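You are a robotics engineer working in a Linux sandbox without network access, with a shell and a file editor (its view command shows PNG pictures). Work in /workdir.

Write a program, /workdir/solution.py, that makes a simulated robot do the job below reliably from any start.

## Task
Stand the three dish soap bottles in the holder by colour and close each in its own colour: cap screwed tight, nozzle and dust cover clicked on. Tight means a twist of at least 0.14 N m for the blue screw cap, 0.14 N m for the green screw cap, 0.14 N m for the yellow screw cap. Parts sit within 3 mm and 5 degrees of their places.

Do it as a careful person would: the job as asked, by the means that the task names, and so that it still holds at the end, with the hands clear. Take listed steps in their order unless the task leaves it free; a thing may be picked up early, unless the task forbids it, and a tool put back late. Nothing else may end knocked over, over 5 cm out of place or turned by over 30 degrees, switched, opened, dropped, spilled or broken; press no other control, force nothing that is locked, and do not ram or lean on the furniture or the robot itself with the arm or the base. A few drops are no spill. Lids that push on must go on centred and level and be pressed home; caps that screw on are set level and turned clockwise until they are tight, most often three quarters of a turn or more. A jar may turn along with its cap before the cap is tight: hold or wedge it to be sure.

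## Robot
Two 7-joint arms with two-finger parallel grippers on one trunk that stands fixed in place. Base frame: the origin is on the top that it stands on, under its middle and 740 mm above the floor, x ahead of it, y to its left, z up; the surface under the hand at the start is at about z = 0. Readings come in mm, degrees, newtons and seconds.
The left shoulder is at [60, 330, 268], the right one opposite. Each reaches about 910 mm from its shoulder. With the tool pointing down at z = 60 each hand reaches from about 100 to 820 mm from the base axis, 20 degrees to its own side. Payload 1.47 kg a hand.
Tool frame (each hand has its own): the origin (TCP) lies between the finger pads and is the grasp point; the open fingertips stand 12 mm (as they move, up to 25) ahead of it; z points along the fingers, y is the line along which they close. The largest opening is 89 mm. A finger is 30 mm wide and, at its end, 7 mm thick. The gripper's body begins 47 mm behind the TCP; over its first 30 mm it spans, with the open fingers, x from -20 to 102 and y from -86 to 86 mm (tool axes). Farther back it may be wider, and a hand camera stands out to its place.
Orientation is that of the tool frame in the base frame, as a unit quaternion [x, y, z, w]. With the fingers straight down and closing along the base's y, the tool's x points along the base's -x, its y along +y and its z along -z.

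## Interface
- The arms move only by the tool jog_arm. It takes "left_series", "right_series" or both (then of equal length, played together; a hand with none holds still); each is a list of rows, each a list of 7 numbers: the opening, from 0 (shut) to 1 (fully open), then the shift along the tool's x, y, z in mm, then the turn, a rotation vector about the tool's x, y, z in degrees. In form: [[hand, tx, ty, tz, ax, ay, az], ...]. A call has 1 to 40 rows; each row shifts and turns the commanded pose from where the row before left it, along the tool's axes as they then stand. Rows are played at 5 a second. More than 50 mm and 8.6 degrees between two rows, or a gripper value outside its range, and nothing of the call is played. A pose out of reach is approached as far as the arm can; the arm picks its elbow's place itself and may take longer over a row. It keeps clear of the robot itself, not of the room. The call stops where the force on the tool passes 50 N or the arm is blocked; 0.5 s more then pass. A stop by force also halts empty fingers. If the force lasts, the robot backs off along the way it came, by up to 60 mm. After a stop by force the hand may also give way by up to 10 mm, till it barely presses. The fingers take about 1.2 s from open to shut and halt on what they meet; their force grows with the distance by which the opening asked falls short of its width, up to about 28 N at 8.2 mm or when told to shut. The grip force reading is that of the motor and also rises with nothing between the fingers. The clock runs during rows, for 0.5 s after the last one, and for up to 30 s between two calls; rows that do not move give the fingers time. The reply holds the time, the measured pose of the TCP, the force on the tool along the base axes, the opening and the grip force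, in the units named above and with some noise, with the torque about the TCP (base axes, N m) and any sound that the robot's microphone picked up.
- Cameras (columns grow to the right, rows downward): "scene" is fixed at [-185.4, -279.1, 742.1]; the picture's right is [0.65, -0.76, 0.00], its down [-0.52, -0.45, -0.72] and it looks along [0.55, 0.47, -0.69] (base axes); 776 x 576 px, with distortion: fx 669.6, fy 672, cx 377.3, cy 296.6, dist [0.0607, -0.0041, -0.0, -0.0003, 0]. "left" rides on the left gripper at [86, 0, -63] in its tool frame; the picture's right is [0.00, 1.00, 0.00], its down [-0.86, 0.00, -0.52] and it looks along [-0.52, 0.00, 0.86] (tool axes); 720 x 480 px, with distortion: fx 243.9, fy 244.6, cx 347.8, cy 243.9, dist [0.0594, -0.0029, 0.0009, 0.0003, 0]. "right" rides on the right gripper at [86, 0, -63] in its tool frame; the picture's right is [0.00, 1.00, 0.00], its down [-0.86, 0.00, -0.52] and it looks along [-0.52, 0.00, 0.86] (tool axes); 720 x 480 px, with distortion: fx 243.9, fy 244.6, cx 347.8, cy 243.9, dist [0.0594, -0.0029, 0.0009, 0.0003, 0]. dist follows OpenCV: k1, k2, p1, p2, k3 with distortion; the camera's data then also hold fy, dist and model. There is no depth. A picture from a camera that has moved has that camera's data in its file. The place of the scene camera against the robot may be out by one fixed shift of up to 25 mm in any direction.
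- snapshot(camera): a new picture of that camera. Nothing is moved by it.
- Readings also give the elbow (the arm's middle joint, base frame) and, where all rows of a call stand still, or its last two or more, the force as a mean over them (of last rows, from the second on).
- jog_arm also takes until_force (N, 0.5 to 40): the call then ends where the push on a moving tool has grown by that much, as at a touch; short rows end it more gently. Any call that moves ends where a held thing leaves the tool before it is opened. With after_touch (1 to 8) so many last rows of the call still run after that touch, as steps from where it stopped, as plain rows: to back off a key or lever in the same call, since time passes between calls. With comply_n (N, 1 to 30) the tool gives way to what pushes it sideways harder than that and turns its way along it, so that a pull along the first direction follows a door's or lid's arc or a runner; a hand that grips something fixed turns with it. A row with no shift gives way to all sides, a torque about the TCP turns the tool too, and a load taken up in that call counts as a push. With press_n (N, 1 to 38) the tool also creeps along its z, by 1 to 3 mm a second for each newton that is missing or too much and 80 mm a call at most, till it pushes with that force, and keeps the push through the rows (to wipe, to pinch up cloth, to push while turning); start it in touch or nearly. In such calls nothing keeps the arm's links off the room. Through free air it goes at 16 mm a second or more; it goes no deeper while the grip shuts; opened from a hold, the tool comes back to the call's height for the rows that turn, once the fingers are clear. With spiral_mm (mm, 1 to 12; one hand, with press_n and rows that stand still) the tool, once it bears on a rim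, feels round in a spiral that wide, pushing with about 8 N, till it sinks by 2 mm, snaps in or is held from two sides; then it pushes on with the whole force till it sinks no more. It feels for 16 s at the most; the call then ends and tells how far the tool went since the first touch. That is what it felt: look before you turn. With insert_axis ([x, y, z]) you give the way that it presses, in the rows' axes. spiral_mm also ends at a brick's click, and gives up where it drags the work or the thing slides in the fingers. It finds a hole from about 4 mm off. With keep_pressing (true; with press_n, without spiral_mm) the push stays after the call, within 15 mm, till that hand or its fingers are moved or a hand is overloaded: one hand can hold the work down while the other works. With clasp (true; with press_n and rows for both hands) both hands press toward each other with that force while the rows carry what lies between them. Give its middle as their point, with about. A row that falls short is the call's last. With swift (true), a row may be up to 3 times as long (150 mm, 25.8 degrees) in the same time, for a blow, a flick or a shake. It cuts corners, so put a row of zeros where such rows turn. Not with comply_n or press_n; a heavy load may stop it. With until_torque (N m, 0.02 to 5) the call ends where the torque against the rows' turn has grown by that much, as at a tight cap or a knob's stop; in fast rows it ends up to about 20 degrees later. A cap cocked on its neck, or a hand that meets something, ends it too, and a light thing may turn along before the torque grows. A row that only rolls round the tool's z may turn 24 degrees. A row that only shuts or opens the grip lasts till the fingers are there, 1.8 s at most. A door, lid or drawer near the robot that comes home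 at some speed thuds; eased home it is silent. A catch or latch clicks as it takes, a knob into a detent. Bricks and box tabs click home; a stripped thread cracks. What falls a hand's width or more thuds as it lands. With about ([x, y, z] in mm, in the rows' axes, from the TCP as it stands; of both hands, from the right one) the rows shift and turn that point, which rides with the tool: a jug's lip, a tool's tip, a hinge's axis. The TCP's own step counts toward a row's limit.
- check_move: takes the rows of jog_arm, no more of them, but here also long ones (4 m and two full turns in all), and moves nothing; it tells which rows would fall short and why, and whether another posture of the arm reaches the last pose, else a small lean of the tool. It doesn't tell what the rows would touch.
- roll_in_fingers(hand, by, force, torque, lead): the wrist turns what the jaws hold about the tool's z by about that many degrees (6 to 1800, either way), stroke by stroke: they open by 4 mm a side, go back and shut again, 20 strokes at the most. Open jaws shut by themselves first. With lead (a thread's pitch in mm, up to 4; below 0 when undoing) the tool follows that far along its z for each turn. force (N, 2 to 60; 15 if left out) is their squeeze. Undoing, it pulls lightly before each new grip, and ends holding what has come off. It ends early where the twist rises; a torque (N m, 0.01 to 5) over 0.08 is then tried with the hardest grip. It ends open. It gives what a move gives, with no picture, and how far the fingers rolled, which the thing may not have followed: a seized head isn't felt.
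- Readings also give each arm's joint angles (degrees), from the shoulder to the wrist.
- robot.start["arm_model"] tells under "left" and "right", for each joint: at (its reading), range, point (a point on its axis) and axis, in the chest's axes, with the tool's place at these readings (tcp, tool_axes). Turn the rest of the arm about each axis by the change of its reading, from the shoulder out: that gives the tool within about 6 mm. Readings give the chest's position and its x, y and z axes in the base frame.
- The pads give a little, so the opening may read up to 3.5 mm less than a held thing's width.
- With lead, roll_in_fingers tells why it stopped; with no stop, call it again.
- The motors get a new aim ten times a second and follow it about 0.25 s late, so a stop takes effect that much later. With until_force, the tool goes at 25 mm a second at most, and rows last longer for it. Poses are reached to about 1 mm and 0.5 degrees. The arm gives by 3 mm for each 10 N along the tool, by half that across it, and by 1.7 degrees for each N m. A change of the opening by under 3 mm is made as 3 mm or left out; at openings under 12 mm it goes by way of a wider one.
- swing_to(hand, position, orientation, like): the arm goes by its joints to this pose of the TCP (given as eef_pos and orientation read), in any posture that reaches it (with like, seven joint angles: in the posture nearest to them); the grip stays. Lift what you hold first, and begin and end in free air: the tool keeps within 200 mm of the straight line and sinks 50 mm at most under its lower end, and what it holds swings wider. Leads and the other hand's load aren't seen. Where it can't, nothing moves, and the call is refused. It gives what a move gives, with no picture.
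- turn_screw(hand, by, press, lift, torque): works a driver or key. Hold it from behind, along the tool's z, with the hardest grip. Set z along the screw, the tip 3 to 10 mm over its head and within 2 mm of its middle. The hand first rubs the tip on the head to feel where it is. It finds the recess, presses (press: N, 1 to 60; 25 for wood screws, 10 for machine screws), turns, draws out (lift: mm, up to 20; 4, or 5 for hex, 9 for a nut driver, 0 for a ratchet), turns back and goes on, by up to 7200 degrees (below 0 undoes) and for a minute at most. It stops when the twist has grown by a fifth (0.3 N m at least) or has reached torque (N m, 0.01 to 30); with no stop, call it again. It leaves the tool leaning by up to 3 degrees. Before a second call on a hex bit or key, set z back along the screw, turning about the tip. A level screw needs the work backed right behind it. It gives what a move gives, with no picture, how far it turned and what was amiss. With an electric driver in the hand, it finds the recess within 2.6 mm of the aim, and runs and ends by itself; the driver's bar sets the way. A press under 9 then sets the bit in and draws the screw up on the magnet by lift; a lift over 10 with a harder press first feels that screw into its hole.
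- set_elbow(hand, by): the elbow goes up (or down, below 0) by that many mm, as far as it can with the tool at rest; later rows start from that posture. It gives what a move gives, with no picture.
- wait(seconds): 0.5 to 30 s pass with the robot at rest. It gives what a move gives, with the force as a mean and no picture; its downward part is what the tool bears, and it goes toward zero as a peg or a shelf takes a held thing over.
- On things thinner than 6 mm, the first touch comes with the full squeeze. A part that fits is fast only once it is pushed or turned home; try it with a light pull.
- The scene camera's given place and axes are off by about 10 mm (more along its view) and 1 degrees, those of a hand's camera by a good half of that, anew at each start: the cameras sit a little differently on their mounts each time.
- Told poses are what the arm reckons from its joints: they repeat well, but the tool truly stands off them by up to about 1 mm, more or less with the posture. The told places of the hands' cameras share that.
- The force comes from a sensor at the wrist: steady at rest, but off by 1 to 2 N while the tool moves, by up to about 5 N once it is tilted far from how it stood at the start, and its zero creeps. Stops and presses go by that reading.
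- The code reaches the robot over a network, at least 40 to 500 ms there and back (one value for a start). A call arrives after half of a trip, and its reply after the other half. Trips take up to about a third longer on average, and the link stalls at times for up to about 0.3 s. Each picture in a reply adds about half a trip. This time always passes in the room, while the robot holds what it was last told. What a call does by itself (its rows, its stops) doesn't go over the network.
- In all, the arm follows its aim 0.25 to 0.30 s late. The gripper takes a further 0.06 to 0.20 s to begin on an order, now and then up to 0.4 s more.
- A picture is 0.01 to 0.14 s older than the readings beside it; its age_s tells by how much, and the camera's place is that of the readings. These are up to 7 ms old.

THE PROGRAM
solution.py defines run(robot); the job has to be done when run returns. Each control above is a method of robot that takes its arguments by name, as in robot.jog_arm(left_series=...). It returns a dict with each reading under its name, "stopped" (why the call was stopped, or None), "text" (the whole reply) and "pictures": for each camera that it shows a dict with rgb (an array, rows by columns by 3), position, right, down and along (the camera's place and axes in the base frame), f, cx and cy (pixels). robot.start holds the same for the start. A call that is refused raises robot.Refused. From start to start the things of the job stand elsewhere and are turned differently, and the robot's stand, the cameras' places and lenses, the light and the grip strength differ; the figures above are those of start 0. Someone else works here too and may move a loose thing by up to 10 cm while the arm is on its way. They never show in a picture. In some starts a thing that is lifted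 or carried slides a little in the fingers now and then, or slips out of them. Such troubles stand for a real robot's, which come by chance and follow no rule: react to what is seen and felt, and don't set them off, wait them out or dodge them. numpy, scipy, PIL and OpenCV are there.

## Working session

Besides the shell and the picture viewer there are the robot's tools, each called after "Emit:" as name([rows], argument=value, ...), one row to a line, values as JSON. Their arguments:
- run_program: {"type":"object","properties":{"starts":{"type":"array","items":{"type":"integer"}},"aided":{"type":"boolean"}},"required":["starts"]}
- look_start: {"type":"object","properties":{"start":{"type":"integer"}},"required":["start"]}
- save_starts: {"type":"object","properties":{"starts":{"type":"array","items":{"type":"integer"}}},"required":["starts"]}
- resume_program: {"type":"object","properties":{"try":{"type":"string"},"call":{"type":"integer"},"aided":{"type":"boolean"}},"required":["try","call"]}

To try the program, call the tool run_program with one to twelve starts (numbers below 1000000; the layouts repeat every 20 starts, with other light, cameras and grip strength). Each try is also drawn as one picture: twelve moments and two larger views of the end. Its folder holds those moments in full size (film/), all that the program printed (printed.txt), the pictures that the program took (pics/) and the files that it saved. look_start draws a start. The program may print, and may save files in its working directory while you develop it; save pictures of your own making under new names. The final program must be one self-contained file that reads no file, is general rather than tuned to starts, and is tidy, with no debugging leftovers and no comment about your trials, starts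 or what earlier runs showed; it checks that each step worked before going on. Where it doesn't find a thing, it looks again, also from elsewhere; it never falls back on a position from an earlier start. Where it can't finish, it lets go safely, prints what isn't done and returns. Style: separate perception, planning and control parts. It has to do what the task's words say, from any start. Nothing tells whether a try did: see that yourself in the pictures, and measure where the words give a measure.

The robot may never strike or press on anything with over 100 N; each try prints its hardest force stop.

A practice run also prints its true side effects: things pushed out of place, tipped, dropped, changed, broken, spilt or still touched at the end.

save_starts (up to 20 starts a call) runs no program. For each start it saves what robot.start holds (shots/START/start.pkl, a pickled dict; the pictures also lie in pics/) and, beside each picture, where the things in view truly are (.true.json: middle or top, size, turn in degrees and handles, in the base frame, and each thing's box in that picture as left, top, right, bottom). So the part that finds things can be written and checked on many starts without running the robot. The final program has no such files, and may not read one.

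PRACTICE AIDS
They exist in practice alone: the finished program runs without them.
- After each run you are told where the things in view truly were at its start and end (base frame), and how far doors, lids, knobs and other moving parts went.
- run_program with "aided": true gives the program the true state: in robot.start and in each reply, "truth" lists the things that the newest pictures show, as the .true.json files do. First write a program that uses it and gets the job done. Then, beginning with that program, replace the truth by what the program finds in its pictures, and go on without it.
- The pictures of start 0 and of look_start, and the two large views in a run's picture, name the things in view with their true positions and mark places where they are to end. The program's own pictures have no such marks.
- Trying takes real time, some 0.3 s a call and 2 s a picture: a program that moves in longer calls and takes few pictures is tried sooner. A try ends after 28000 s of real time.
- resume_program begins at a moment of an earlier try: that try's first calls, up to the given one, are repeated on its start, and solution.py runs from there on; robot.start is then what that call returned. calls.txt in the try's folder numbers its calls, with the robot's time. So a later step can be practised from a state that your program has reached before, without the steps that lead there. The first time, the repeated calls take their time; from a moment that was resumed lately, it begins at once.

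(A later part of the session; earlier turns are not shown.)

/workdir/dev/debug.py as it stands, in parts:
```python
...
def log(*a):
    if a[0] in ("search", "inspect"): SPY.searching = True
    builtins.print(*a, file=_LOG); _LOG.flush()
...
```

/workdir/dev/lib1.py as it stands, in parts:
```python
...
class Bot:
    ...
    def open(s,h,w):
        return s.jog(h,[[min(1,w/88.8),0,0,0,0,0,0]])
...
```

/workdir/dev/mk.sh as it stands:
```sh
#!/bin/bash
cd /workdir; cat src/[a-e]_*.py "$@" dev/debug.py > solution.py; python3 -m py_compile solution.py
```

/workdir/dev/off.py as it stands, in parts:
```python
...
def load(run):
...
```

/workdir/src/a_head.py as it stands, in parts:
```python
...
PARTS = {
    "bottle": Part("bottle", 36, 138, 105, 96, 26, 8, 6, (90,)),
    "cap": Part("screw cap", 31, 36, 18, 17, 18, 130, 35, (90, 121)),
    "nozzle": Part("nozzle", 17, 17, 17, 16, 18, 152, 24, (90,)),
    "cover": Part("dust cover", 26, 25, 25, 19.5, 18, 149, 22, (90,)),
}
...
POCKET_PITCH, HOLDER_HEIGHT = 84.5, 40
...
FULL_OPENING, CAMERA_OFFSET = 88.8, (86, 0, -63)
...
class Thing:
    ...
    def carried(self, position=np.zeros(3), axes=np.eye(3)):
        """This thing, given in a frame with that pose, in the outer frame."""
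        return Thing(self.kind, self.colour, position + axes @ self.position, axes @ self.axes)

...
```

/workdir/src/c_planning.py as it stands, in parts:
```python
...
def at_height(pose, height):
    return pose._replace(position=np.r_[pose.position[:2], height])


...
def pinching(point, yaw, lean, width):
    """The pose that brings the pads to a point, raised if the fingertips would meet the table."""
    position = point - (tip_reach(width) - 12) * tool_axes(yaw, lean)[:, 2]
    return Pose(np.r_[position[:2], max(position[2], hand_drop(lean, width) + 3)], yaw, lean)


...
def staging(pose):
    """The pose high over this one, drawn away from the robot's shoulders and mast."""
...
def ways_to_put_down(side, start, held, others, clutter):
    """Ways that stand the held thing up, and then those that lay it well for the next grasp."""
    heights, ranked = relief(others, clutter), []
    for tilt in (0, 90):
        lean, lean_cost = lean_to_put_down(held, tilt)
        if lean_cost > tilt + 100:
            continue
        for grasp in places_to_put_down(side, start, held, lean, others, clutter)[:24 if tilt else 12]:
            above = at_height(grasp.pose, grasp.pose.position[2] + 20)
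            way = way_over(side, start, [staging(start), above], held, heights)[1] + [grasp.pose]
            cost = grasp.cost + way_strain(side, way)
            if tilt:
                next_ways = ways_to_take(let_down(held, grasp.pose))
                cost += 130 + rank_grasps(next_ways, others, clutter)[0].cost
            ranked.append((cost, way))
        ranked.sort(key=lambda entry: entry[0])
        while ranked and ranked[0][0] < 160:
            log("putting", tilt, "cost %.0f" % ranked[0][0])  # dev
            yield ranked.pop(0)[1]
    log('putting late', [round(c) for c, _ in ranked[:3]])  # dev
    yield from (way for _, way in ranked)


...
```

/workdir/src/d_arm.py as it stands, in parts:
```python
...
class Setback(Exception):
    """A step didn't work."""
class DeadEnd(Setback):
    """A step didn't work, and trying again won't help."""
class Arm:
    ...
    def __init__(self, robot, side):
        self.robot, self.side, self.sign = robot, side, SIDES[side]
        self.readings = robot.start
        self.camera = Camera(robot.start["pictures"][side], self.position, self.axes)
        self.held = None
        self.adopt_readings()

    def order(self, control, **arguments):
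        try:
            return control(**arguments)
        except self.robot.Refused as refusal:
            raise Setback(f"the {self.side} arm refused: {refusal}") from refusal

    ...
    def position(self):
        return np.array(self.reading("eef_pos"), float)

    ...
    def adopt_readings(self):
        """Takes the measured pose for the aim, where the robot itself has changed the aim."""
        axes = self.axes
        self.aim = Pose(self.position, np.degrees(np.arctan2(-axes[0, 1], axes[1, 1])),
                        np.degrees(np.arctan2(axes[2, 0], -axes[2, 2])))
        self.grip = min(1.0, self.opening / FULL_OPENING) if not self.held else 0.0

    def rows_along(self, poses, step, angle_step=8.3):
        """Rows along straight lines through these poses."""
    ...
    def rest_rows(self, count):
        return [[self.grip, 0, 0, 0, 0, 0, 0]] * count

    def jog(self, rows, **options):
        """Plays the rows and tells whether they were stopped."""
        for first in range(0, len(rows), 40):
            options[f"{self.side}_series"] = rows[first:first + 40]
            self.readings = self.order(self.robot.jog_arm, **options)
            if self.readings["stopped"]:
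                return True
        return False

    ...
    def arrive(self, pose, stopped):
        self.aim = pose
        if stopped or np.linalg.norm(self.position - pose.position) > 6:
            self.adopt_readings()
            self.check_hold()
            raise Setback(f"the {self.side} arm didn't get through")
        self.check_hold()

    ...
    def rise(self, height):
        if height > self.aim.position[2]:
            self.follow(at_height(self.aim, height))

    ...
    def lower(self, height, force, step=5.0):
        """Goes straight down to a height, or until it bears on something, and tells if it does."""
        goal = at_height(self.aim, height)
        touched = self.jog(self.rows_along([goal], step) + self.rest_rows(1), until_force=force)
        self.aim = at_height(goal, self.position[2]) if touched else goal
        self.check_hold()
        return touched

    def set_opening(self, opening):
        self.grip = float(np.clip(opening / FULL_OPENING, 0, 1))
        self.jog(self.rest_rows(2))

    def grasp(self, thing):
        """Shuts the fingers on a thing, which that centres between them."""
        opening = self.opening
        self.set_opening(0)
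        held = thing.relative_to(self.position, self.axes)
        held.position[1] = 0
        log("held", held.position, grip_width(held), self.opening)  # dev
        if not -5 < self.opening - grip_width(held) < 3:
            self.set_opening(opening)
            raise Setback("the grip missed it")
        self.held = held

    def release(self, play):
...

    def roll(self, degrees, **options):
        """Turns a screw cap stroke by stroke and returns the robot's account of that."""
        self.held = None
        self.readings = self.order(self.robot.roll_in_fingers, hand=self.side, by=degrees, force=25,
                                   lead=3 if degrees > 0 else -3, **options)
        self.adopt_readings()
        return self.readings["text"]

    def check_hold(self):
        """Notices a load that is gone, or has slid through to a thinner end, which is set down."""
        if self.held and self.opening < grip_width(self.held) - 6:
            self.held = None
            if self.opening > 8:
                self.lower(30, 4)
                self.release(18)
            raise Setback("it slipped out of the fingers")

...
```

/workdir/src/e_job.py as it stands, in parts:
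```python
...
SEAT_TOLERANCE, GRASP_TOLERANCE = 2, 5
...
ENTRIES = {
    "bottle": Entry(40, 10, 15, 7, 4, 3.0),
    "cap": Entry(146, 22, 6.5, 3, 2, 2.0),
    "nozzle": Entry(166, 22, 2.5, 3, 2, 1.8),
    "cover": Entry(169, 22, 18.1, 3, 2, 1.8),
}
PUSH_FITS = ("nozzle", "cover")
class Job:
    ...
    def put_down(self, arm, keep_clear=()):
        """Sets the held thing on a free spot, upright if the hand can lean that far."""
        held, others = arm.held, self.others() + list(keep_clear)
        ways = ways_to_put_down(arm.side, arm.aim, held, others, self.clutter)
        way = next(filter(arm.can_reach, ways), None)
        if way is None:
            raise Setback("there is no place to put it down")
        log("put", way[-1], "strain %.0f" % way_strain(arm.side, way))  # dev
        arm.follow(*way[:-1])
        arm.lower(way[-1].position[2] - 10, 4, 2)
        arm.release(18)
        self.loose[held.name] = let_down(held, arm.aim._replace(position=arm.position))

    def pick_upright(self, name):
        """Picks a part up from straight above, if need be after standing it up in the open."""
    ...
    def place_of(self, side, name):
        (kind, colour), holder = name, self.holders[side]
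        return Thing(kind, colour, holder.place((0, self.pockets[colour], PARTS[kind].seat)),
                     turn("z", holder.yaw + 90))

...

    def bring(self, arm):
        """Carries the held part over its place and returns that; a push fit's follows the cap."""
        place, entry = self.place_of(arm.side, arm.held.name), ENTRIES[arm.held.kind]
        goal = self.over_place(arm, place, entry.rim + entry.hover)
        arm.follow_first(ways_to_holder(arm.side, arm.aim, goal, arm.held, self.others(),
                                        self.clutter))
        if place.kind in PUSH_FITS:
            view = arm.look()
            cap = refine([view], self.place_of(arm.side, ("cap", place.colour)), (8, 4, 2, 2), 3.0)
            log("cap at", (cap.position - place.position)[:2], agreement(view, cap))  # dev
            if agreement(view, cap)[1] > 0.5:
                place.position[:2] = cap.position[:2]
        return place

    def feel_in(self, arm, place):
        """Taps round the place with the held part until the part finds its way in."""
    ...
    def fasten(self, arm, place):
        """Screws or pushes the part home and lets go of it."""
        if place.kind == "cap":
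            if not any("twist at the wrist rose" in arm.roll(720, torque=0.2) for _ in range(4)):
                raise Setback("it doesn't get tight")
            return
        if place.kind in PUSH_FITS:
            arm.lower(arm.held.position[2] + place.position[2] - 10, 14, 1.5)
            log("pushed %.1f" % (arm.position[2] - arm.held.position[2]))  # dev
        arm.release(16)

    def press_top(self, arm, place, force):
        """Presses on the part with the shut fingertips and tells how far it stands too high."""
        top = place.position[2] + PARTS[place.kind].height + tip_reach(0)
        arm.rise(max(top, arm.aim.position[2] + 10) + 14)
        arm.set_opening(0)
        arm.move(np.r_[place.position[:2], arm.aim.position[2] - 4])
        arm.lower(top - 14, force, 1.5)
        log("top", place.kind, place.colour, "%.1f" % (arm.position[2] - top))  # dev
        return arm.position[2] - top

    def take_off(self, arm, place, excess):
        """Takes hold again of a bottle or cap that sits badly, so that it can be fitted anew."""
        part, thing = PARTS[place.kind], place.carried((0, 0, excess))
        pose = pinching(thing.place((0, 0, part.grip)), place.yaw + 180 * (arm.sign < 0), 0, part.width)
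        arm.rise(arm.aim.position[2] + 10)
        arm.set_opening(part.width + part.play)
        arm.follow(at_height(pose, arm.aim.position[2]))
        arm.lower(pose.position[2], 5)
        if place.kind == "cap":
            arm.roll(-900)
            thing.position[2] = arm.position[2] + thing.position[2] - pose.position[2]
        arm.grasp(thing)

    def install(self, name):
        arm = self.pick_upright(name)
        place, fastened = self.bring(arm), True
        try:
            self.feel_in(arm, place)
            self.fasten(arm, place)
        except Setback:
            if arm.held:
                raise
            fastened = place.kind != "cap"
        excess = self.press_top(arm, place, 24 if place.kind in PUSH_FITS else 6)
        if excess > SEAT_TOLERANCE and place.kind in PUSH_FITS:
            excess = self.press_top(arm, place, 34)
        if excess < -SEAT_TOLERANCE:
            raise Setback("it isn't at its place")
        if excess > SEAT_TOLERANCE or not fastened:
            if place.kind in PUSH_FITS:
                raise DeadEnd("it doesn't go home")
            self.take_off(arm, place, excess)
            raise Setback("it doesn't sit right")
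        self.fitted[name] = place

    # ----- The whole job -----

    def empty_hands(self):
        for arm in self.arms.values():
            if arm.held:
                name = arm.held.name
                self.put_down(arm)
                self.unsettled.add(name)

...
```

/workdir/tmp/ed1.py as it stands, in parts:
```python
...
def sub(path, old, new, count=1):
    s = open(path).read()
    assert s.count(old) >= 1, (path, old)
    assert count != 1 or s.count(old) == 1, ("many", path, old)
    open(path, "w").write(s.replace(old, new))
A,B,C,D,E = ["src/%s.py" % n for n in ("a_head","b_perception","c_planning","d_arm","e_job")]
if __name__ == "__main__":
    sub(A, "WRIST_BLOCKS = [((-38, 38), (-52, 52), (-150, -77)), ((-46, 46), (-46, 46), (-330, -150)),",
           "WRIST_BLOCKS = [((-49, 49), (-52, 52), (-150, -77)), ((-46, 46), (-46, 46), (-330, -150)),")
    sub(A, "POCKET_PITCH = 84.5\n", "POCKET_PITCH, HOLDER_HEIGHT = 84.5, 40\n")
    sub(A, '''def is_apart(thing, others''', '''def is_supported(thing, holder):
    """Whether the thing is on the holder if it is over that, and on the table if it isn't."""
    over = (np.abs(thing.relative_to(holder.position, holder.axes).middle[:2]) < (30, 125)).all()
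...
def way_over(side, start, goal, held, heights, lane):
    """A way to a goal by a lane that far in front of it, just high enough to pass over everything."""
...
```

View /workdir/runs/033_start20/film.png

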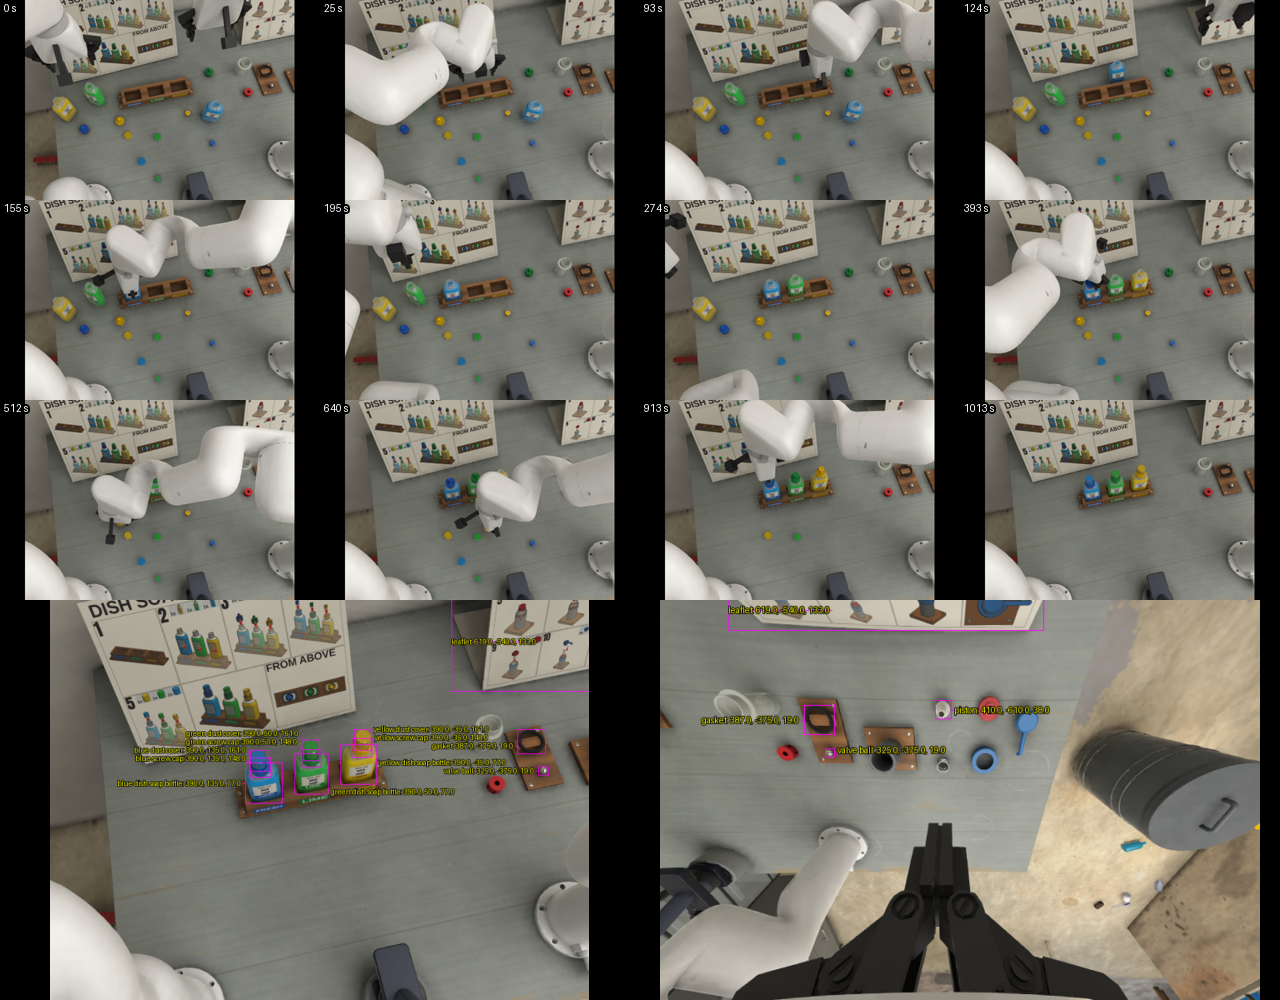

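```bash
cd /workdir && for r in runs/03[2-4]_*; do echo -n "$r: "; awk '/^=====/{printf " | %s", substr($2,1,1) substr($NF,1,3)} /^pushed/{printf " p%s",$2} /heard: [a-z, ]*snap/{match($0,/until_force.: [0-9]+/); printf " S%s", substr($0,RSTART+14,RLENGTH-14)}' $r/log.txt | sed 's/.*cap |/|/'; echo; done; awk '/===== yellow dust/{p=1} p' runs/033_start21/log.txt | sed -e 's/ q \[[^]]*\]//' | cut -c1-200 | tail -32
```

```text
runs/032_start10: | gnoz p154.9 S24 | bnoz S14 p154.5 | ynoz S14 p152.1 | gcov p150.0 S24 | bcov p150.2 S24 | ycov p149.9 S24 | wwit
runs/032_start18: | gnoz S14 p155.4 | bnoz S14 p154.1 | ynoz S14 p154.9 | gcov S14 p149.0 | bcov p149.7 S24 | ycov p150.4 S24 | wwit
runs/032_start5: | gnoz S14 p154.6 | bnoz p154.6 S24 | ynoz S14 p155.1 | gcov S14 p148.9 | bcov S14 p148.9 | ycov p150.0 S24 | wwit
runs/032_start9: | gnoz S14 p154.0 | bnoz p154.5 S24 | ynoz S14 p154.6 | gcov S14 p149.2 | bcov | bcov | bcov p149.6 S24 | ycov S14 p149.0 | wwit
runs/033_start20: | bnoz S14 p155.0 | gnoz S14 p155.4 | ynoz S14 p154.8 | bcov p150.3 S24 | gcov p149.8 S24 | ycov p149.9 S24 | wwit
runs/033_start21: | gnoz S14 p154.4 | bnoz S14 p154.5 | ynoz S14 p154.6 | gcov p149.9 S24 | bcov p149.8 S24 | ycov p149.6 S24 | wwit
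runs/033_start22: | gnoz S14 p154.5 | bnoz S14 p155.5 | ynoz S14 p154.9 | gcov p150.1 S24 | bcov p149.8 S24 | ycov S14 p148.5 | wwit
runs/033_start23: | gnoz S14 p154.7 | bnoz S14 p154.6 | ynoz S14 p152.3 | gcov p150.1 S24 | bcov p150.0 S24 | ycov S14 p149.1 | wwit
runs/034_start24: | bnoz S14 p154.4 | gnoz S14 p154.4 | ynoz S14 p154.0 | bcov S14 p148.6 | gcov p149.9 S24 | ycov p149.8 S24 | wwit
runs/034_start26: | bnoz S14 p154.8 | gnoz S14 p155.2 | ynoz S14 p154.6 | bcov p149.7 S24 | gcov S14 p148.5 | ycov S14 p148.3 | wwit
runs/034_start27: | gnoz S14 p154.8 | bnoz S14 p152.2 | ynoz S14 p151.6 | gcov p150.3 S24 | bcov p150.1 S24 | ycov p149.8 S24 | wwit
runs/034_start28: | bnoz S14 p155.0 | gnoz S14 p152.0 | ynoz S14 p154.8 | bcov S14 p148.8 | gcov S14 p148.6 | ycov p149.9 S24 | wwit
346 jog_ l 879.8 {'until_force': 5} [299.9, 210.4, 32.5] yaw150.1 F [0.3, 0.1, 0.0] Tz 0.02 w 43.2 0.1 
347 snap left 
confirm cover yellow sight 1.00 share 0.94 [300.  210.   12.5] [-0.6  0.   0. ] turned 0.0
348 jog_ l 881.8  [299.9, 210.4, 32.5] yaw150.1 F [-0.1, 0.0, 0.1] Tz 0.02 w 25.2 27.6 
held [-0.3  0.  32.5] 25.972449502971017 25.2
349 check l ['every row is in reach']
350 jog_ l 891.1  [258.5, -62.3, 222.9] yaw94.8 F [0.0, 0.2, 0.2] Tz 0.02 w 25.2 28.3 
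351 jog_ l 894.2  [340.0, -85.3, 222.8] yaw90.3 F [0.0, -0.1, 0.2] Tz 0.02 w 25.2 28.2 
352 snap left [('yellow dust cover', [340.0, -85.0, 203.0], 0)]
cap at [-0.  -0.9] (np.float64(1.0), np.float64(0.7848101265822784))
353 jog_ l 895.8  [333.8, -86.7, 209.1] yaw89.8 F [-0.4, 0.1, 0.3] Tz 0.02 w 25.2 28.2 
354 jog_ l 897.8 {'until_force': 3} [333.9, -86.4, 201.0] yaw89.9 F [-0.2, 0.2, 0.4] Tz 0.02 w 25.2 27.9 ['stopped in row 7 (left hand): the force on the tool changed by as much as was asked']
sag -0.5
355 jog_ l 898.9  [333.7, -86.0, 209.4] yaw89.8 F [0.0, -0.2, 0.0] Tz 0.01 w 25.2 27.9 
356 jog_ l 900.0  [340.0, -86.4, 209.2] yaw89.8 F [-0.1, -0.2, 0.2] Tz 0.02 w 25.2 28.1 
357 jog_ l 903.8 {'until_force': 3} [339.9, -86.6, 182.1] yaw89.8 F [0.2, 0.2, 0.7] Tz 0.02 w 25.2 28.1 ['stopped in row 16 (left hand): the force on the tool changed by as much as was asked']
tap cover [0. 0.] depth 18.9 off [-0.1 -0.2]
358 jog_ l 906.2 {'until_force': 14} [341.1, -87.6, 182.1] yaw89.9 F [-0.2, 0.7, 1.3] Tz 0.01 w 25.2 27.6 ['stopped in row 9 (left hand): the force on the tool changed by as much as was asked']
pushed 149.6
359 jog_ l 907.7  [341.1, -87.6, 182.1] yaw89.9 F [0.2, -0.1, 0.0] Tz 0.01 w 41.1 0.0 
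360 jog_ l 908.8  [340.8, -87.2, 211.3] yaw89.9 F [0.0, -0.4, 0.1] Tz 0.02 w 41.1 0.1 
361 jog_ l 910.7  [340.8, -87.3, 211.2] yaw89.9 F [0.1, -0.5, 0.0] Tz 0.02 w 0.0 14.8 
362 jog_ l 911.8  [340.8, -87.5, 207.6] yaw89.9 F [0.1, 0.2, 0.4] Tz 0.02 w 0.0 14.8 
363 jog_ l 915.9 {'until_force': 24} [343.3, -89.1, 197.8] yaw89.9 F [-1.7, 4.9, 21.7] Tz 0.01 w 0.0 22.0 ['heard: snap']
top cover yellow -0.2
===== withdrawing
364 check l ['every row is in reach']
365 jog_ l 917.7  [340.3, -87.0, 339.7] yaw89.8 F [0.3, 0.4, 0.1] Tz 0.01 w 0.0 14.7 
366 swin l 919.3 {'position': [359.981761286606, 266.93515574501436, 340.0]} [359.0, 268.0, 340.1] yaw135.0 F [0.1, 0.2, 0.0] Tz 0.02 w 0.0 14.6 
367 swin l 922.0 {'position': [380.0, 620.0, 380.0]} [380.7, 620.1, 380.2] yaw179.9 F [0.3, -0.1, 0.3] Tz 0.01 w 0.0 14.6 
368 swin l 926.2 {'position': [380.0, 620.0, 380.0]} [380.5, 620.1, 379.5] yaw-179.9 F [0.4, -0.1, 0.1] Tz 0.01 w 0.0 14.9 
real time 1766 cpu 194
```

```bash
cd /workdir && python3 - <<'EOF'
import pickle,glob
ks=set()
for f in sorted(glob.glob('runs/033_start2*/snap_*.pkl')):
    s=pickle.load(open(f,'rb'))['state']; ks|=set(s)
    if 'heard' in s['text']: print(f, s.get('heard'), s['text'][-200:])
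print(ks); print(s['text'])
EOF
grep -ho "heard: [a-z, ]*" runs/*/log.txt | sort | uniq -c; grep -h "heard: [a-z, ]*snap" runs/03*/log.txt | grep -o "until_force': [0-9]*" | sort | uniq -c
```

```text
{"left joints allow a turn about the tool's z of", "right joints allow a turn about the tool's z of", 'right_mean force', 'left_mean force', 'right_orientation', 'left_elbow', 'chest position', 't', 'right_torque', 'text', 'left_eef_pos', 'left_finger_force', 'chest axes', 'right_finger_force', 'left_torque', 'left_joint angles', 'right_gripper_width', 'stopped', 'left_force', 'left_gripper_width', 'left_orientation', 'right_eef_pos', 'right_elbow', 'right_joint angles', 'right_force'}
t: 834.5
left_eef_pos: [339.2, -83.4, 221.8]
left_orientation: [-0.704, 0.71, -0.001, -0.001]
left_force: [-0.3, 0.3, -0.2]
left_torque: [-0.02, -0.08, 0.0]
left_gripper_width: 25.2
left_finger_force: 27.8
left_joint angles: [39.1, 6.1, 17.6, 111.0, -2.0, 63.1, -33.0]
left_elbow: [113.1, 267.0, 554.2]
right_eef_pos: [380.5, -619.3, 380.3]
right_orientation: [1.0, -0.001, -0.001, -0.001]
right_force: [0.4, -0.3, -0.6]
right_torque: [0.03, 0.07, 0.0]
right_gripper_width: 0.0
right_finger_force: 20.8
right_joint angles: [-39.9, -8.1, -2.0, 100.7, -0.2, 87.5, -41.8]
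right_elbow: [67.0, -337.8, 565.8]
left joints allow a turn about the tool's z of: [140.0, -210.0]
chest position: [0.1, 0.1, 267.9]
chest axes: [[1.0, 0.0, 0.0], [0.0, 1.0, 0.0], [0.0, 0.0, 1.0]]
    162 heard: snap
     23 heard: thud
      1 heard: thud, thud
     45 until_force': 14
     27 until_force': 24
```

```bash
cd /workdir && cat > tmp/ed9.py <<'EOF'
from ed1 import *
sub(D, "        self.held = None\n        self.adopt_readings()\n\n    def order", "        self.held, self.snapped = None, False\n        self.adopt_readings()\n\n    def order")
sub(D, '''            if self.readings["stopped"]:
                return True''', '''            self.snapped |= "snap" in self.readings["text"]
            if self.readings["stopped"]:
                return True''')
sub(D, "        self.held = held\n", "        self.held, self.snapped = held, False\n")
sub(E, '''    def bring(self, arm):
        """Carries the held part over its place and returns that; a push fit's follows the cap."""
        place, entry = self.place_of(arm.side, arm.held.name), ENTRIES[arm.held.kind]
''', '''    def bring(self, arm, place):
        """Carries the held part over its place; that of a push fit is set to where the cap is seen."""
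        entry = ENTRIES[place.kind]
''')
sub(E, '''                place.position[:2] = cap.position[:2]
        return place
''', '''                place.position[:2] = cap.position[:2]
''')
sub(E, "arm.lower(top - 14, force, 1.5)", "arm.lower(top - 6 - 0.7 * force, force, 1.5)")
s = open(E).read(); a = s.index("    def install(self, name):"); b = s.index("    # ----- The whole job")
s = s[:a] + '''    def check_seat(self, arm, place, fastened):
        """Feels whether a part sits at its height, and presses a push fit till it has snapped in."""
        for force in (24, 34) if place.kind in PUSH_FITS else (6,):
            excess = self.press_top(arm, place, force)
            if excess < -SEAT_TOLERANCE:
                raise Setback("it isn't at its place")
            if excess < SEAT_TOLERANCE and (arm.snapped if place.kind in PUSH_FITS else fastened):
                return
        if place.kind in PUSH_FITS:
            raise DeadEnd("it doesn't click home")
        self.take_off(arm, place, excess)
        raise Setback("it doesn't sit right")

    def install(self, name):
        arm = self.pick_upright(name)
        place, fastened = self.place_of(arm.side, name), True
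        try:
            self.bring(arm, place)
            self.feel_in(arm, place)
            self.fasten(arm, place)
        except Setback:
            # A part that leaves the fingers right over its place may well have dropped into it.
            if arm.held or np.linalg.norm((arm.position - place.position)[:2]) > 12:
                raise
            fastened = place.kind != "cap"
        self.check_seat(arm, place, fastened)
        self.fitted[name] = place

''' + s[b:]
open(E, "w").write(s)
EOF
PYTHONPATH=tmp python3 tmp/ed9.py && cat > dev/hover_job.py <<'EOF'


# fault injection: let each part fall out of the fingers once, at or near the end of the carry
_rng = None; _dropped = Counter()
_bring = Job.bring
def _bring2(self, arm, place):
    global _rng
    if _rng is None: _rng = np.random.default_rng(int(abs(arm.camera.error[:3] @ [1e3, 1e4, 1e5])))
    name = arm.held.name
    def follow(*poses):
        del arm.follow
        if _dropped[name] >= 1 or name[1] not in DROP_COLOURS: return arm.follow(*poses)
        _dropped[name] += 1
        rows = arm.rows_along(poses, arm.pace) + arm.rest_rows(3); n = len(rows); k = DROP_ROW(n)
        rows = rows[:k + 3]
        for r in rows[k:]: r[0] = (arm.opening + 7) / FULL_OPENING
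        arm.jog(rows); arm.set_opening(0); log("DROPPED", name, "row", k, "of", n, arm.position)
        arm.arrive(poses[-1], True)
    arm.follow = follow
    return _bring(self, arm, place)
Job.bring = _bring2
DROP_COLOURS = ("green", "yellow")
DROP_ROW = lambda n: n - 3
EOF
dev/mk.sh dev/hover_job.py
```

```text
(no output)
```

Emit:
run_program(starts=[21,23], aided=true)

```text
start 21: the program ran to its end; ended at 1172 s after 505 calls; force stops 0; side effects: none; picture: runs/035_start21/film.png
truly, at the start (base frame, mm): blue dish soap bottle middle [330.0, -245.0, 69.0], turned -89.0 degrees; green dish soap bottle middle [382.0, 242.0, 69.0], turned -156.0 degrees; yellow dish soap bottle middle [417.0, 341.0, 69.0], turned -161.0 degrees; blue screw cap middle [207.0, 314.0, 18.0], turned 151.0 degrees; blue nozzle middle [249.0, -75.0, 9.0], turned -99.0 degrees; blue dust cover middle [241.0, 122.0, 13.0], turned -144.0 degrees; green screw cap middle [400.0, -181.0, 18.0], turned 3.0 degrees; green nozzle middle [126.0, 31.0, 9.0], turned -171.0 degrees; green dust cover middle [264.0, -12.0, 13.0], turned -174.0 degrees; yellow screw cap middle [309.0, 212.0, 18.0], turned -69.0 degrees; yellow nozzle middle [235.0, -133.0, 9.0], turned -176.0 degrees; yellow dust cover middle [234.0, 246.0, 13.0], turned 158.0 degrees; leaflet middle [553.0, -37.0, 133.0], turned -89.0 degrees; pump barrel middle [360.0, -335.0, 42.0], turned -90.0 degrees; ball cage middle [270.0, -335.0, 9.0], turned -90.0 degrees; gasket middle [337.0, -425.0, 19.0], turned -90.0 degrees
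truly, at the end (base frame, mm): blue dish soap bottle middle [339.0, 85.0, 77.0], turned -90.0 degrees; green dish soap bottle middle [197.0, 7.0, 18.0], turned 51.0 degrees; yellow dish soap bottle middle [244.0, -107.0, 18.0], turned 136.0 degrees; blue screw cap middle [339.0, 85.0, 148.0], turned -79.0 degrees; blue nozzle middle [339.0, 85.0, 161.0], turned -21.0 degrees; blue dust cover middle [339.0, 85.0, 161.0], turned -105.0 degrees; green screw cap middle [138.0, 55.0, 18.0], turned -129.0 degrees; green nozzle middle [122.0, 32.0, 9.0], turned -166.0 degrees; green dust cover middle [238.0, 30.0, 13.0], turned -108.0 degrees; yellow screw cap middle [191.0, -162.0, 18.0], turned 136.0 degrees; yellow nozzle middle [116.0, -126.0, 9.0], turned -131.0 degrees; yellow dust cover middle [234.0, 246.0, 13.0], turned 158.0 degrees; leaflet middle [569.0, -590.0, 133.0], turned -90.0 degrees; piston middle [360.0, -660.0, 38.0], turned -90.0 degrees; gasket middle [337.0, -425.0, 19.0], turned -90.0 degrees; valve ball middle [275.0, -425.0, 19.0], turned -90.0 degrees
green screw cap: it doesn't sit right
green screw cap: it slipped out of the fingers
green screw cap: it is nowhere in sight
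yellow screw cap: it doesn't sit right
yellow screw cap: it slipped out of the fingers
yellow screw cap: it is nowhere in sight
blue nozzle: it isn't where it was
blue nozzle: the fingers met something
blue nozzle: the fingers met something
Not done: green screw cap, yellow screw cap, green nozzle, yellow nozzle, green dust cover, yellow dust cover

start 23: the program ran to its end; ended at 755 s after 423 calls; force stops 7, the hardest at 69 N; side effects: none; picture: runs/035_start23/film.png
truly, at the start (base frame, mm): blue dish soap bottle middle [391.0, -188.0, 69.0], turned 40.0 degrees; green dish soap bottle middle [429.0, 157.0, 69.0], turned 101.0 degrees; yellow dish soap bottle middle [389.0, 251.0, 69.0], turned 170.0 degrees; blue screw cap middle [364.0, 326.0, 18.0], turned -153.0 degrees; blue nozzle middle [235.0, -265.0, 9.0], turned -166.0 degrees; blue dust cover middle [156.0, -17.0, 13.0], turned -150.0 degrees; green screw cap middle [263.0, -133.0, 18.0], turned -92.0 degrees; green nozzle middle [262.0, 230.0, 9.0], turned -56.0 degrees; green dust cover middle [257.0, 78.0, 13.0], turned -49.0 degrees; yellow screw cap middle [283.0, 168.0, 18.0], turned -113.0 degrees; yellow nozzle middle [265.0, -10.0, 9.0], turned -90.0 degrees; yellow dust cover middle [328.0, 227.0, 13.0], turned -170.0 degrees; leaflet middle [573.0, 40.0, 133.0], turned -91.0 degrees; pump barrel middle [360.0, -335.0, 42.0], turned -90.0 degrees; ball cage middle [270.0, -335.0, 9.0], turned -90.0 degrees; gasket middle [337.0, -425.0, 19.0], turned -90.0 degrees
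truly, at the end (base frame, mm): blue dish soap bottle middle [340.0, 85.0, 77.0], turned -90.0 degrees; green dish soap bottle middle [212.0, -84.0, 69.0], turned -150.0 degrees; yellow dish soap bottle middle [340.0, -85.0, 77.0], turned -87.0 degrees; blue screw cap middle [340.0, 85.0, 148.0], turned 46.0 degrees; blue nozzle middle [235.0, -265.0, 9.0], turned -166.0 degrees; blue dust cover middle [156.0, -17.0, 13.0], turned -150.0 degrees; green screw cap middle [212.0, -84.0, 145.0], turned -47.0 degrees; green nozzle middle [262.0, 230.0, 9.0], turned -56.0 degrees; green dust cover middle [257.0, 78.0, 13.0], turned -49.0 degrees; yellow screw cap middle [401.0, 266.0, 14.0], turned 143.0 degrees; yellow nozzle middle [265.0, -10.0, 9.0], turned -90.0 degrees; yellow dust cover middle [328.0, 227.0, 13.0], turned -170.0 degrees; leaflet middle [573.0, 40.0, 133.0], turned -91.0 degrees; leaflet middle [569.0, -590.0, 133.0], turned -90.0 degrees; piston middle [360.0, -660.0, 38.0], turned -90.0 degrees; gasket middle [337.0, -425.0, 19.0], turned -90.0 degrees
green screw cap: it doesn't sit right
green screw cap: the left arm didn't get through
green screw cap: the left arm didn't get through
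green screw cap: the left arm didn't get through
green screw cap: the left arm didn't get through
green screw cap: the left arm didn't get through
green screw cap: the left arm didn't get through
green screw cap: the left arm didn't get through
yellow screw cap: it doesn't sit right
yellow screw cap: the left arm didn't get through
yellow screw cap: the left arm didn't get through
yellow screw cap: the left arm didn't get through
yellow screw cap: the left arm didn't get through
yellow screw cap: the left arm didn't get through
yellow screw cap: the left arm didn't get through
yellow screw cap: the left arm didn't get through
blue nozzle: the left arm didn't get through
blue nozzle: the left arm didn't get through
blue nozzle: the left arm didn't get through
blue nozzle: the left arm didn't get through
blue nozzle: the left arm didn't get through
blue nozzle: the left arm didn't get through
blue nozzle: the left arm didn't get through
blue nozzle: the left arm didn't get through
withdrawing: the left arm didn't get through
withdrawing: the left arm didn't get through
withdrawing: the left arm didn't get through
withdrawing: the left arm didn't get through
withdrawing: the left arm didn't get through
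withdrawing: the left arm didn't get through
withdrawing: the left arm didn't get through
withdrawing: the left arm didn't get through
Not done: green screw cap, yellow screw cap, blue nozzle, green nozzle, yellow nozzle, blue dust cover, green dust cover, yellow dust cover
```

```bash
cd /workdir && for r in 035_start21 035_start23; do echo "--- $r"; awk '/===== green screw/{p=1} p' runs/$r/log.txt | sed -e 's/ q \[[^]]*\]//; s/Tz [-0-9.]*//; s/np.float64//g; s/array//g; s/; the commanded.*//' | grep -v "check\|^grasp" | cut -c1-230 | awk '/DROPPED/{q=1} q' | head -34; done; grep -A8 "DROPPED ('bottle" runs/035_start21/log.txt | sed -e 's/ q \[[^]]*\]//' | cut -c1-150
```

```text
--- 035_start21
DROPPED ('cap', 'green') row 33 of 36 [338.9   2.2 196.6]
127 jog_ r 278.1  [338.5, 2.1, 221.2] yaw-90.2 F [-0.9, -0.4, 0.0]  w 0.0 22.0 
128 jog_ r 279.2  [338.4, 2.2, 221.0] yaw-90.0 F [-0.9, -0.4, -0.1]  w 0.0 21.4 
129 jog_ r 280.3  [339.2, 1.5, 216.5] yaw-90.0 F [-1.1, -0.4, -0.1]  w 0.0 22.1 
130 jog_ r 284.8 {'until_force': 6} [339.0, 1.2, 194.9] yaw-90.0 F [-1.1, -0.2, 0.2]  w 0.0 21.7 ['stopped in row 19 (right hand): the force on the tool changed by as much as was asked']
top cap green 4.9
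131 jog_ r 285.9  [338.8, 1.1, 205.3] yaw-90.2 F [-1.0, -0.2, -0.2]  w 0.0 21.7 
132 jog_ r 287.6  [338.8, 1.2, 205.1] yaw-90.0 F [-1.0, -0.2, -0.1]  w 48.8 0.1 
133 jog_ r 288.6  [338.8, 1.2, 205.1] yaw-90.0 F [-1.0, -0.4, -0.1]  w 48.8 0.1 
134 jog_ r 291.3 {'until_force': 5} [338.4, 1.6, 163.7] yaw-90.2 F [-0.9, -0.2, 0.0]  w 48.8 0.1 
135 roll r 339.8 {'by': -900, 'force': 25, 'lead': -3} [338.1, 1.3, 165.2] yaw-174.7 F [-0.9, -0.2, 0.0]  w 47.3 0.1 ['fingers rolled: -136.0', 'strokes: 6', 'stopped: it turns too hard, or the strokes slip, at about 0.48 N m']
136 jog_ r 341.5  [338.1, 1.3, 165.2] yaw-174.7 F [-1.0, -0.2, 0.2]  w 31.3 27.9 
held [ 0.7  0.  29.3] 30.904964852113146 31.3
SETBACK green screw cap it doesn't sit right
putting 0 cost 3
put Pose(position=([220. ,  39.3,  29.4]), yaw=270, lean=(0.0)) strain 0
138 jog_ r 347.5  [220.4, 39.1, 182.4] yaw-90.0 F [-1.1, -0.3, 0.2]  w 0.0 20.2 ['heard: thud', 'stopped in row 14 (right hand): the held thing left the tool']
SETBACK green screw cap it slipped out of the fingers
===== green screw cap
140 jog_ r 349.3  [220.6, 38.8, 340.1] yaw-90.2 F [-1.1, -0.3, -0.1]  w 0.0 20.6 
141 swin r 351.3 {'position': [380.0, -230.0, 340.0]} [380.5, -231.0, 340.0] yaw-179.9 F [-1.0, -0.2, -0.1]  w 0.0 20.2 
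142 jog_ r 353.6  [380.0, -230.5, 340.0] yaw-180.0 F [-1.0, -0.3, 0.2]  w 88.4 0.1 
143 snap right [('green dish soap bottle', [209.0, -5.0, 18.0], 90), ('blue nozzle', [242.0, -118.0, 9.0], 0), ('green screw cap', [149.0, 42.0, 18.0], 90), ('green dust cover', [238.0, 30.0, 13.0], 90)]
144 swin r 355.4 {'position': [230.0, -110.0, 340.0]} [229.6, -110.0, 340.2] yaw-180.0 F [-1.1, -0.2, 0.1]  w 88.4 0.0 
145 snap right 
146 swin r 360.2 {'position': [300.0, -90.0, 340.0]} [300.0, -90.6, 339.9] yaw-0.2 F [-1.0, -0.3, -0.1]  w 88.4 0.0 
147 snap right 
search 0.0 (([142.3,  42.7,  15.5]), ([0.6, 0.8, 0. ]))
148 swin r 363.9 {'position': [380.0, -620.0, 380.0]} [379.2, -620.5, 380.0] yaw179.9 F [-1.1, -0.2, 0.0]  w 88.4 0.1 
149 swin l 368.0 {'position': [380.0, 620.0, 380.0]} [379.9, 620.3, 379.9] yaw-179.8 F [0.4, -0.2, -0.2]  w 0.0 22.2 
150 swin l 370.2 {'position': [380.0, 230.0, 340.0]} [379.7, 229.5, 340.1] yaw-179.9 F [0.3, 0.1, -0.3]  w 0.0 22.6 
151 jog_ l 372.5  [380.0, 229.9, 340.1] yaw-179.8 F [0.3, 0.0, -0.1]  w 88.7 0.0 
152 snap left 
153 swin l 374.4 {'position': [230.0, 110.0, 340.0]} [229.8, 110.3, 339.6] yaw-179.8 F [0.2, 0.1, 0.0]  w 88.7 0.1 
--- 035_start23
DROPPED ('cap', 'green') row 29 of 32 [339.3   1.5 196.3]
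121 jog_ l 263.7  [339.1, 1.3, 220.6] yaw89.8 F [0.0, -0.1, 0.0]  w 0.0 21.3 
122 jog_ l 264.8  [339.1, 1.2, 220.5] yaw89.8 F [0.0, -0.1, 0.1]  w 0.0 22.3 
123 jog_ l 265.8  [339.2, 0.0, 216.3] yaw89.8 F [-0.1, -0.1, 0.4]  w 0.0 21.9 
124 jog_ l 270.2 {'until_force': 6} [339.6, -0.1, 195.4] yaw89.8 F [0.1, -0.3, 0.6]  w 0.0 22.1 ['stopped in row 19 (left hand): the force on the tool changed by as much as was asked']
top cap green 5.4
125 jog_ l 271.2  [339.6, 0.4, 205.2] yaw89.8 F [0.2, -0.1, 0.3]  w 0.0 21.8 
126 jog_ l 273.1  [339.6, 0.4, 205.1] yaw89.8 F [0.3, -0.1, 0.3]  w 48.8 0.1 
127 jog_ l 274.1  [339.6, 0.2, 205.1] yaw89.4 F [0.0, -0.2, 0.3]  w 48.8 0.0 
128 jog_ l 276.7 {'until_force': 5} [339.6, 0.2, 164.8] yaw89.4 F [-0.1, -0.2, 0.3]  w 48.8 0.0 
129 roll l 362.6 {'by': -900, 'force': 25, 'lead': -3} [339.1, -2.2, 169.1] yaw32.0 F [-0.1, -0.1, 0.2]  w 47.2 0.0 ['fingers rolled: -470.0', 'strokes: 10', 'stopped: it turns too hard, or the strokes slip, at about 0.48 N m']
130 jog_ l 364.2  [339.1, -2.1, 169.1] yaw32.0 F [-0.5, 0.5, 0.4]  w 31.2 27.9 
held [-1.4  0.  29.3] 31.143896855184508 31.2
SETBACK green screw cap it doesn't sit right
putting 0 cost 1
put Pose(position=([218.7, -50.9,  29.5]), yaw=30, lean=(0.0)) strain 0
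132 jog_ l 371.1  [219.7, -54.2, 143.9] yaw29.5 F [-0.1, 0.8, 1.4]  w 30.0 28.3 ['stops so far: 1, the hardest at 50 N', 'stopped in row 20 (left hand): the force on the tool passed its limit at 50 N (the readings are from after t
SETBACK green screw cap the left arm didn't get through
putting 0 cost 1
put Pose(position=([158.7, -90.9,  29.5]), yaw=30, lean=(0.0)) strain 0
134 jog_ l 376.5  [159.8, -96.5, 144.1] yaw29.8 F [-0.7, 0.9, 1.5]  w 30.0 28.1 ['stops so far: 2, the hardest at 65 N', 'stopped in row 10 (left hand): the force on the tool passed its limit at 65 N (the readings are from after t
SETBACK green screw cap the left arm didn't get through
putting 0 cost 1
put Pose(position=([218.7, -60.9,  29.5]), yaw=30, lean=(0.0)) strain 0
136 jog_ l 381.7  [225.6, -65.4, 143.6] yaw30.5 F [-0.4, 0.8, 1.6]  w 30.0 28.0 ['stops so far: 3, the hardest at 65 N', 'stopped in row 10 (left hand): the force on the tool passed its limit at 64 N (the readings are from after t
SETBACK green screw cap the left arm didn't get through
putting 0 cost 1
put Pose(position=([158.7, -90.9,  29.5]), yaw=30, lean=(0.0)) strain 0
138 jog_ l 387.0  [159.8, -97.3, 143.1] yaw29.9 F [0.4, 0.7, 2.4]  w 30.0 27.8 ['stops so far: 4, the hardest at 69 N', 'stopped in row 10 (left hand): the force on the tool passed its limit at 69 N (the readings are from after th
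SETBACK green screw cap the left arm didn't get through
putting 0 cost 1
put Pose(position=([218.7, -60.9,  29.5]), yaw=30, lean=(0.0)) strain 0
140 jog_ l 392.0  [221.7, -63.5, 139.1] yaw30.0 F [-0.6, 0.4, 1.9]  w 30.0 27.6 ['stops so far: 5, the hardest at 69 N', 'stopped in row 10 (left hand): the force on the tool passed its limit at 50 N (the readings are from after t
SETBACK green screw cap the left arm didn't get through
DROPPED ('bottle', 'green') row 33 of 36 [339.1  -0.8 156.8]
59 jog_ l 131.6 {'until_force': 4} [339.4, -0.9, 156.6] yaw90.2 F [0.6, 1.0, 0.1] Tz 0.01 w 24.0 28.2 ['stopped in row 2 (left hand): the force on the
60 jog_ l 133.3  [339.4, -0.9, 156.6] yaw90.2 F [0.1, 0.4, -0.2] Tz 0.0 w 42.3 0.0 
61 jog_ l 134.4  [339.1, -0.8, 183.9] yaw90.2 F [-0.2, 0.4, -0.2] Tz 0.0 w 42.3 0.0 
62 jog_ l 136.3  [339.1, -0.9, 183.8] yaw90.2 F [-0.2, 0.4, -0.2] Tz 0.0 w 0.0 22.8 
63 jog_ l 137.3  [340.5, -0.6, 179.9] yaw90.2 F [-0.3, 0.6, -0.1] Tz 0.0 w 0.0 22.5 
64 jog_ l 140.1 {'until_force': 6} [340.8, -0.8, 170.3] yaw90.1 F [-0.2, 0.6, 0.6] Tz 0.0 w 0.0 22.1 ['stopped in row 11 (left hand): the force on the
top bottle green 0.3
===== blue bottle
--
DROPPED ('bottle', 'yellow') row 50 of 53 [340.  -85.7 156.8]
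105 jog_ l 225.9 {'until_force': 4} [340.2, -85.7, 156.7] yaw90.2 F [0.3, 0.0, -0.3] Tz 0.0 w 24.0 27.9 ['stopped in row 2 (left hand): the force on t
106 jog_ l 227.4  [340.2, -85.7, 156.6] yaw90.2 F [0.0, 0.2, -0.5] Tz 0.0 w 42.3 0.1 
107 jog_ l 228.5  [339.8, -85.6, 184.5] yaw90.2 F [0.1, 0.3, -0.2] Tz 0.0 w 42.3 0.1 
108 jog_ l 230.2  [339.6, -85.8, 184.3] yaw90.0 F [0.1, 0.3, 0.2] Tz -0.01 w 0.0 22.0 
109 jog_ l 231.2  [339.9, -84.1, 180.1] yaw90.0 F [0.2, 0.3, 0.0] Tz 0.0 w 0.0 22.0 
110 jog_ l 234.1 {'until_force': 6} [340.6, -84.7, 170.3] yaw90.0 F [0.0, 0.6, 0.7] Tz 0.0 w 0.0 22.3 ['stopped in row 11 (left hand): the force on th
top bottle yellow 0.3
===== green screw cap
```

```bash
cd /workdir && cat > tmp/ed10.py <<'EOF'
from ed1 import *
def cut(path, first, last, new):
    s = open(path).read(); a = s.index(first); b = s.index(last, a)
    open(path, "w").write(s[:a] + new + s[b:])
if __name__ == "__main__":
    sub(D, "self.held, self.snapped = None, False", "self.held, self.fastened = None, False")
    sub(D, "self.held, self.snapped = held, False", "self.held, self.fastened = held, False")
    sub(D, 'self.snapped |= "snap"', 'self.fastened |= "snap"')
    cut(D, "    def roll(self", "    def check_hold", '''    def screw(self):
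        """Turns the cap between the fingers, stroke by stroke, until it is tight; they end open."""
        self.held, self.fastened = None, False
        for _ in range(3):
            self.readings = self.order(self.robot.roll_in_fingers, hand=self.side, by=720, force=25,
                                       torque=CAP_TORQUE, lead=CAP_LEAD)
            self.adopt_readings()
            if "twist at the wrist rose" in self.readings["text"]:
                self.fastened = True
                return

''')
    sub(A, "POCKET_PITCH, HOLDER_HEIGHT = 84.5, 40\n", "POCKET_PITCH, HOLDER_HEIGHT = 84.5, 40\nCAP_TORQUE, CAP_LEAD = 0.2, 3\n")
    sub(E, '''            if not any("twist at the wrist rose" in arm.roll(720, torque=0.2) for _ in range(4)):
                raise Setback("it doesn't get tight")
            return
''', '''            arm.screw()
            return
''')
    cut(E, "    def take_off(", "    # ----- The whole job", '''    def reach_for(self, arm, thing):
        """Brings the open fingers from over the holder down around a bottle or a cap in it."""
        part = PARTS[thing.kind]
        pose = pinching(thing.place((0, 0, part.grip)), thing.yaw + 180 * (arm.sign < 0), 0, part.width)
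        arm.rise(arm.aim.position[2] + 10)
        arm.set_opening(part.width + part.play)
        arm.follow(at_height(pose, arm.aim.position[2]))
        arm.lower(pose.position[2], 5)

    def check_seat(self, arm, place):
        """Feels whether a part sits at its height and is fast, and sees to it where it isn't."""
        for force in (24, 34) if place.kind in PUSH_FITS else (6, 6, 6):
            excess = self.press_top(arm, place, force)
            if excess < -SEAT_TOLERANCE:
                raise Setback("it isn't at its place")
            if excess < SEAT_TOLERANCE and (arm.fastened or place.kind == "bottle"):
                return
            thing = place.carried((0, 0, excess))
            if place.kind == "cap":
                self.reach_for(arm, thing)
                arm.screw()
            elif place.kind == "bottle":
                self.reach_for(arm, thing)
                arm.grasp(thing)
                raise Setback("it doesn't sit right")
        raise DeadEnd("it doesn't go home")

    def install(self, name):
        arm = self.pick_upright(name)
        place = self.place_of(arm.side, name)
        try:
            self.bring(arm, place)
            self.feel_in(arm, place)
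            self.fasten(arm, place)
        except Setback:
            # A part that leaves the fingers right over its place may well have dropped into it.
            if arm.held or np.linalg.norm((arm.position - place.position)[:2]) > 12:
                raise
        self.check_seat(arm, place)
        self.fitted[name] = place

''')
    sub(E, '''        arm.follow(*way[:-1])
        arm.lower(way[-1].position[2] - 10, 4, 2)
''', '''        arm.follow(*way[:-1])
        if not arm.lower(way[-1].position[2] + 8, 4):
            arm.lower(way[-1].position[2] - 10, 4, 2)
''')
    sub(C, '''            way = way_over(side, start, [staging(start), above], held, heights)[1] + [grasp.pose]
''', '''            way = way_over(side, start, [staging(start), above], held, heights)[1][:-1] + [grasp.pose]
''')
EOF
PYTHONPATH=tmp python3 tmp/ed10.py && dev/mk.sh dev/hover_job.py
```

```text
(no output)
```

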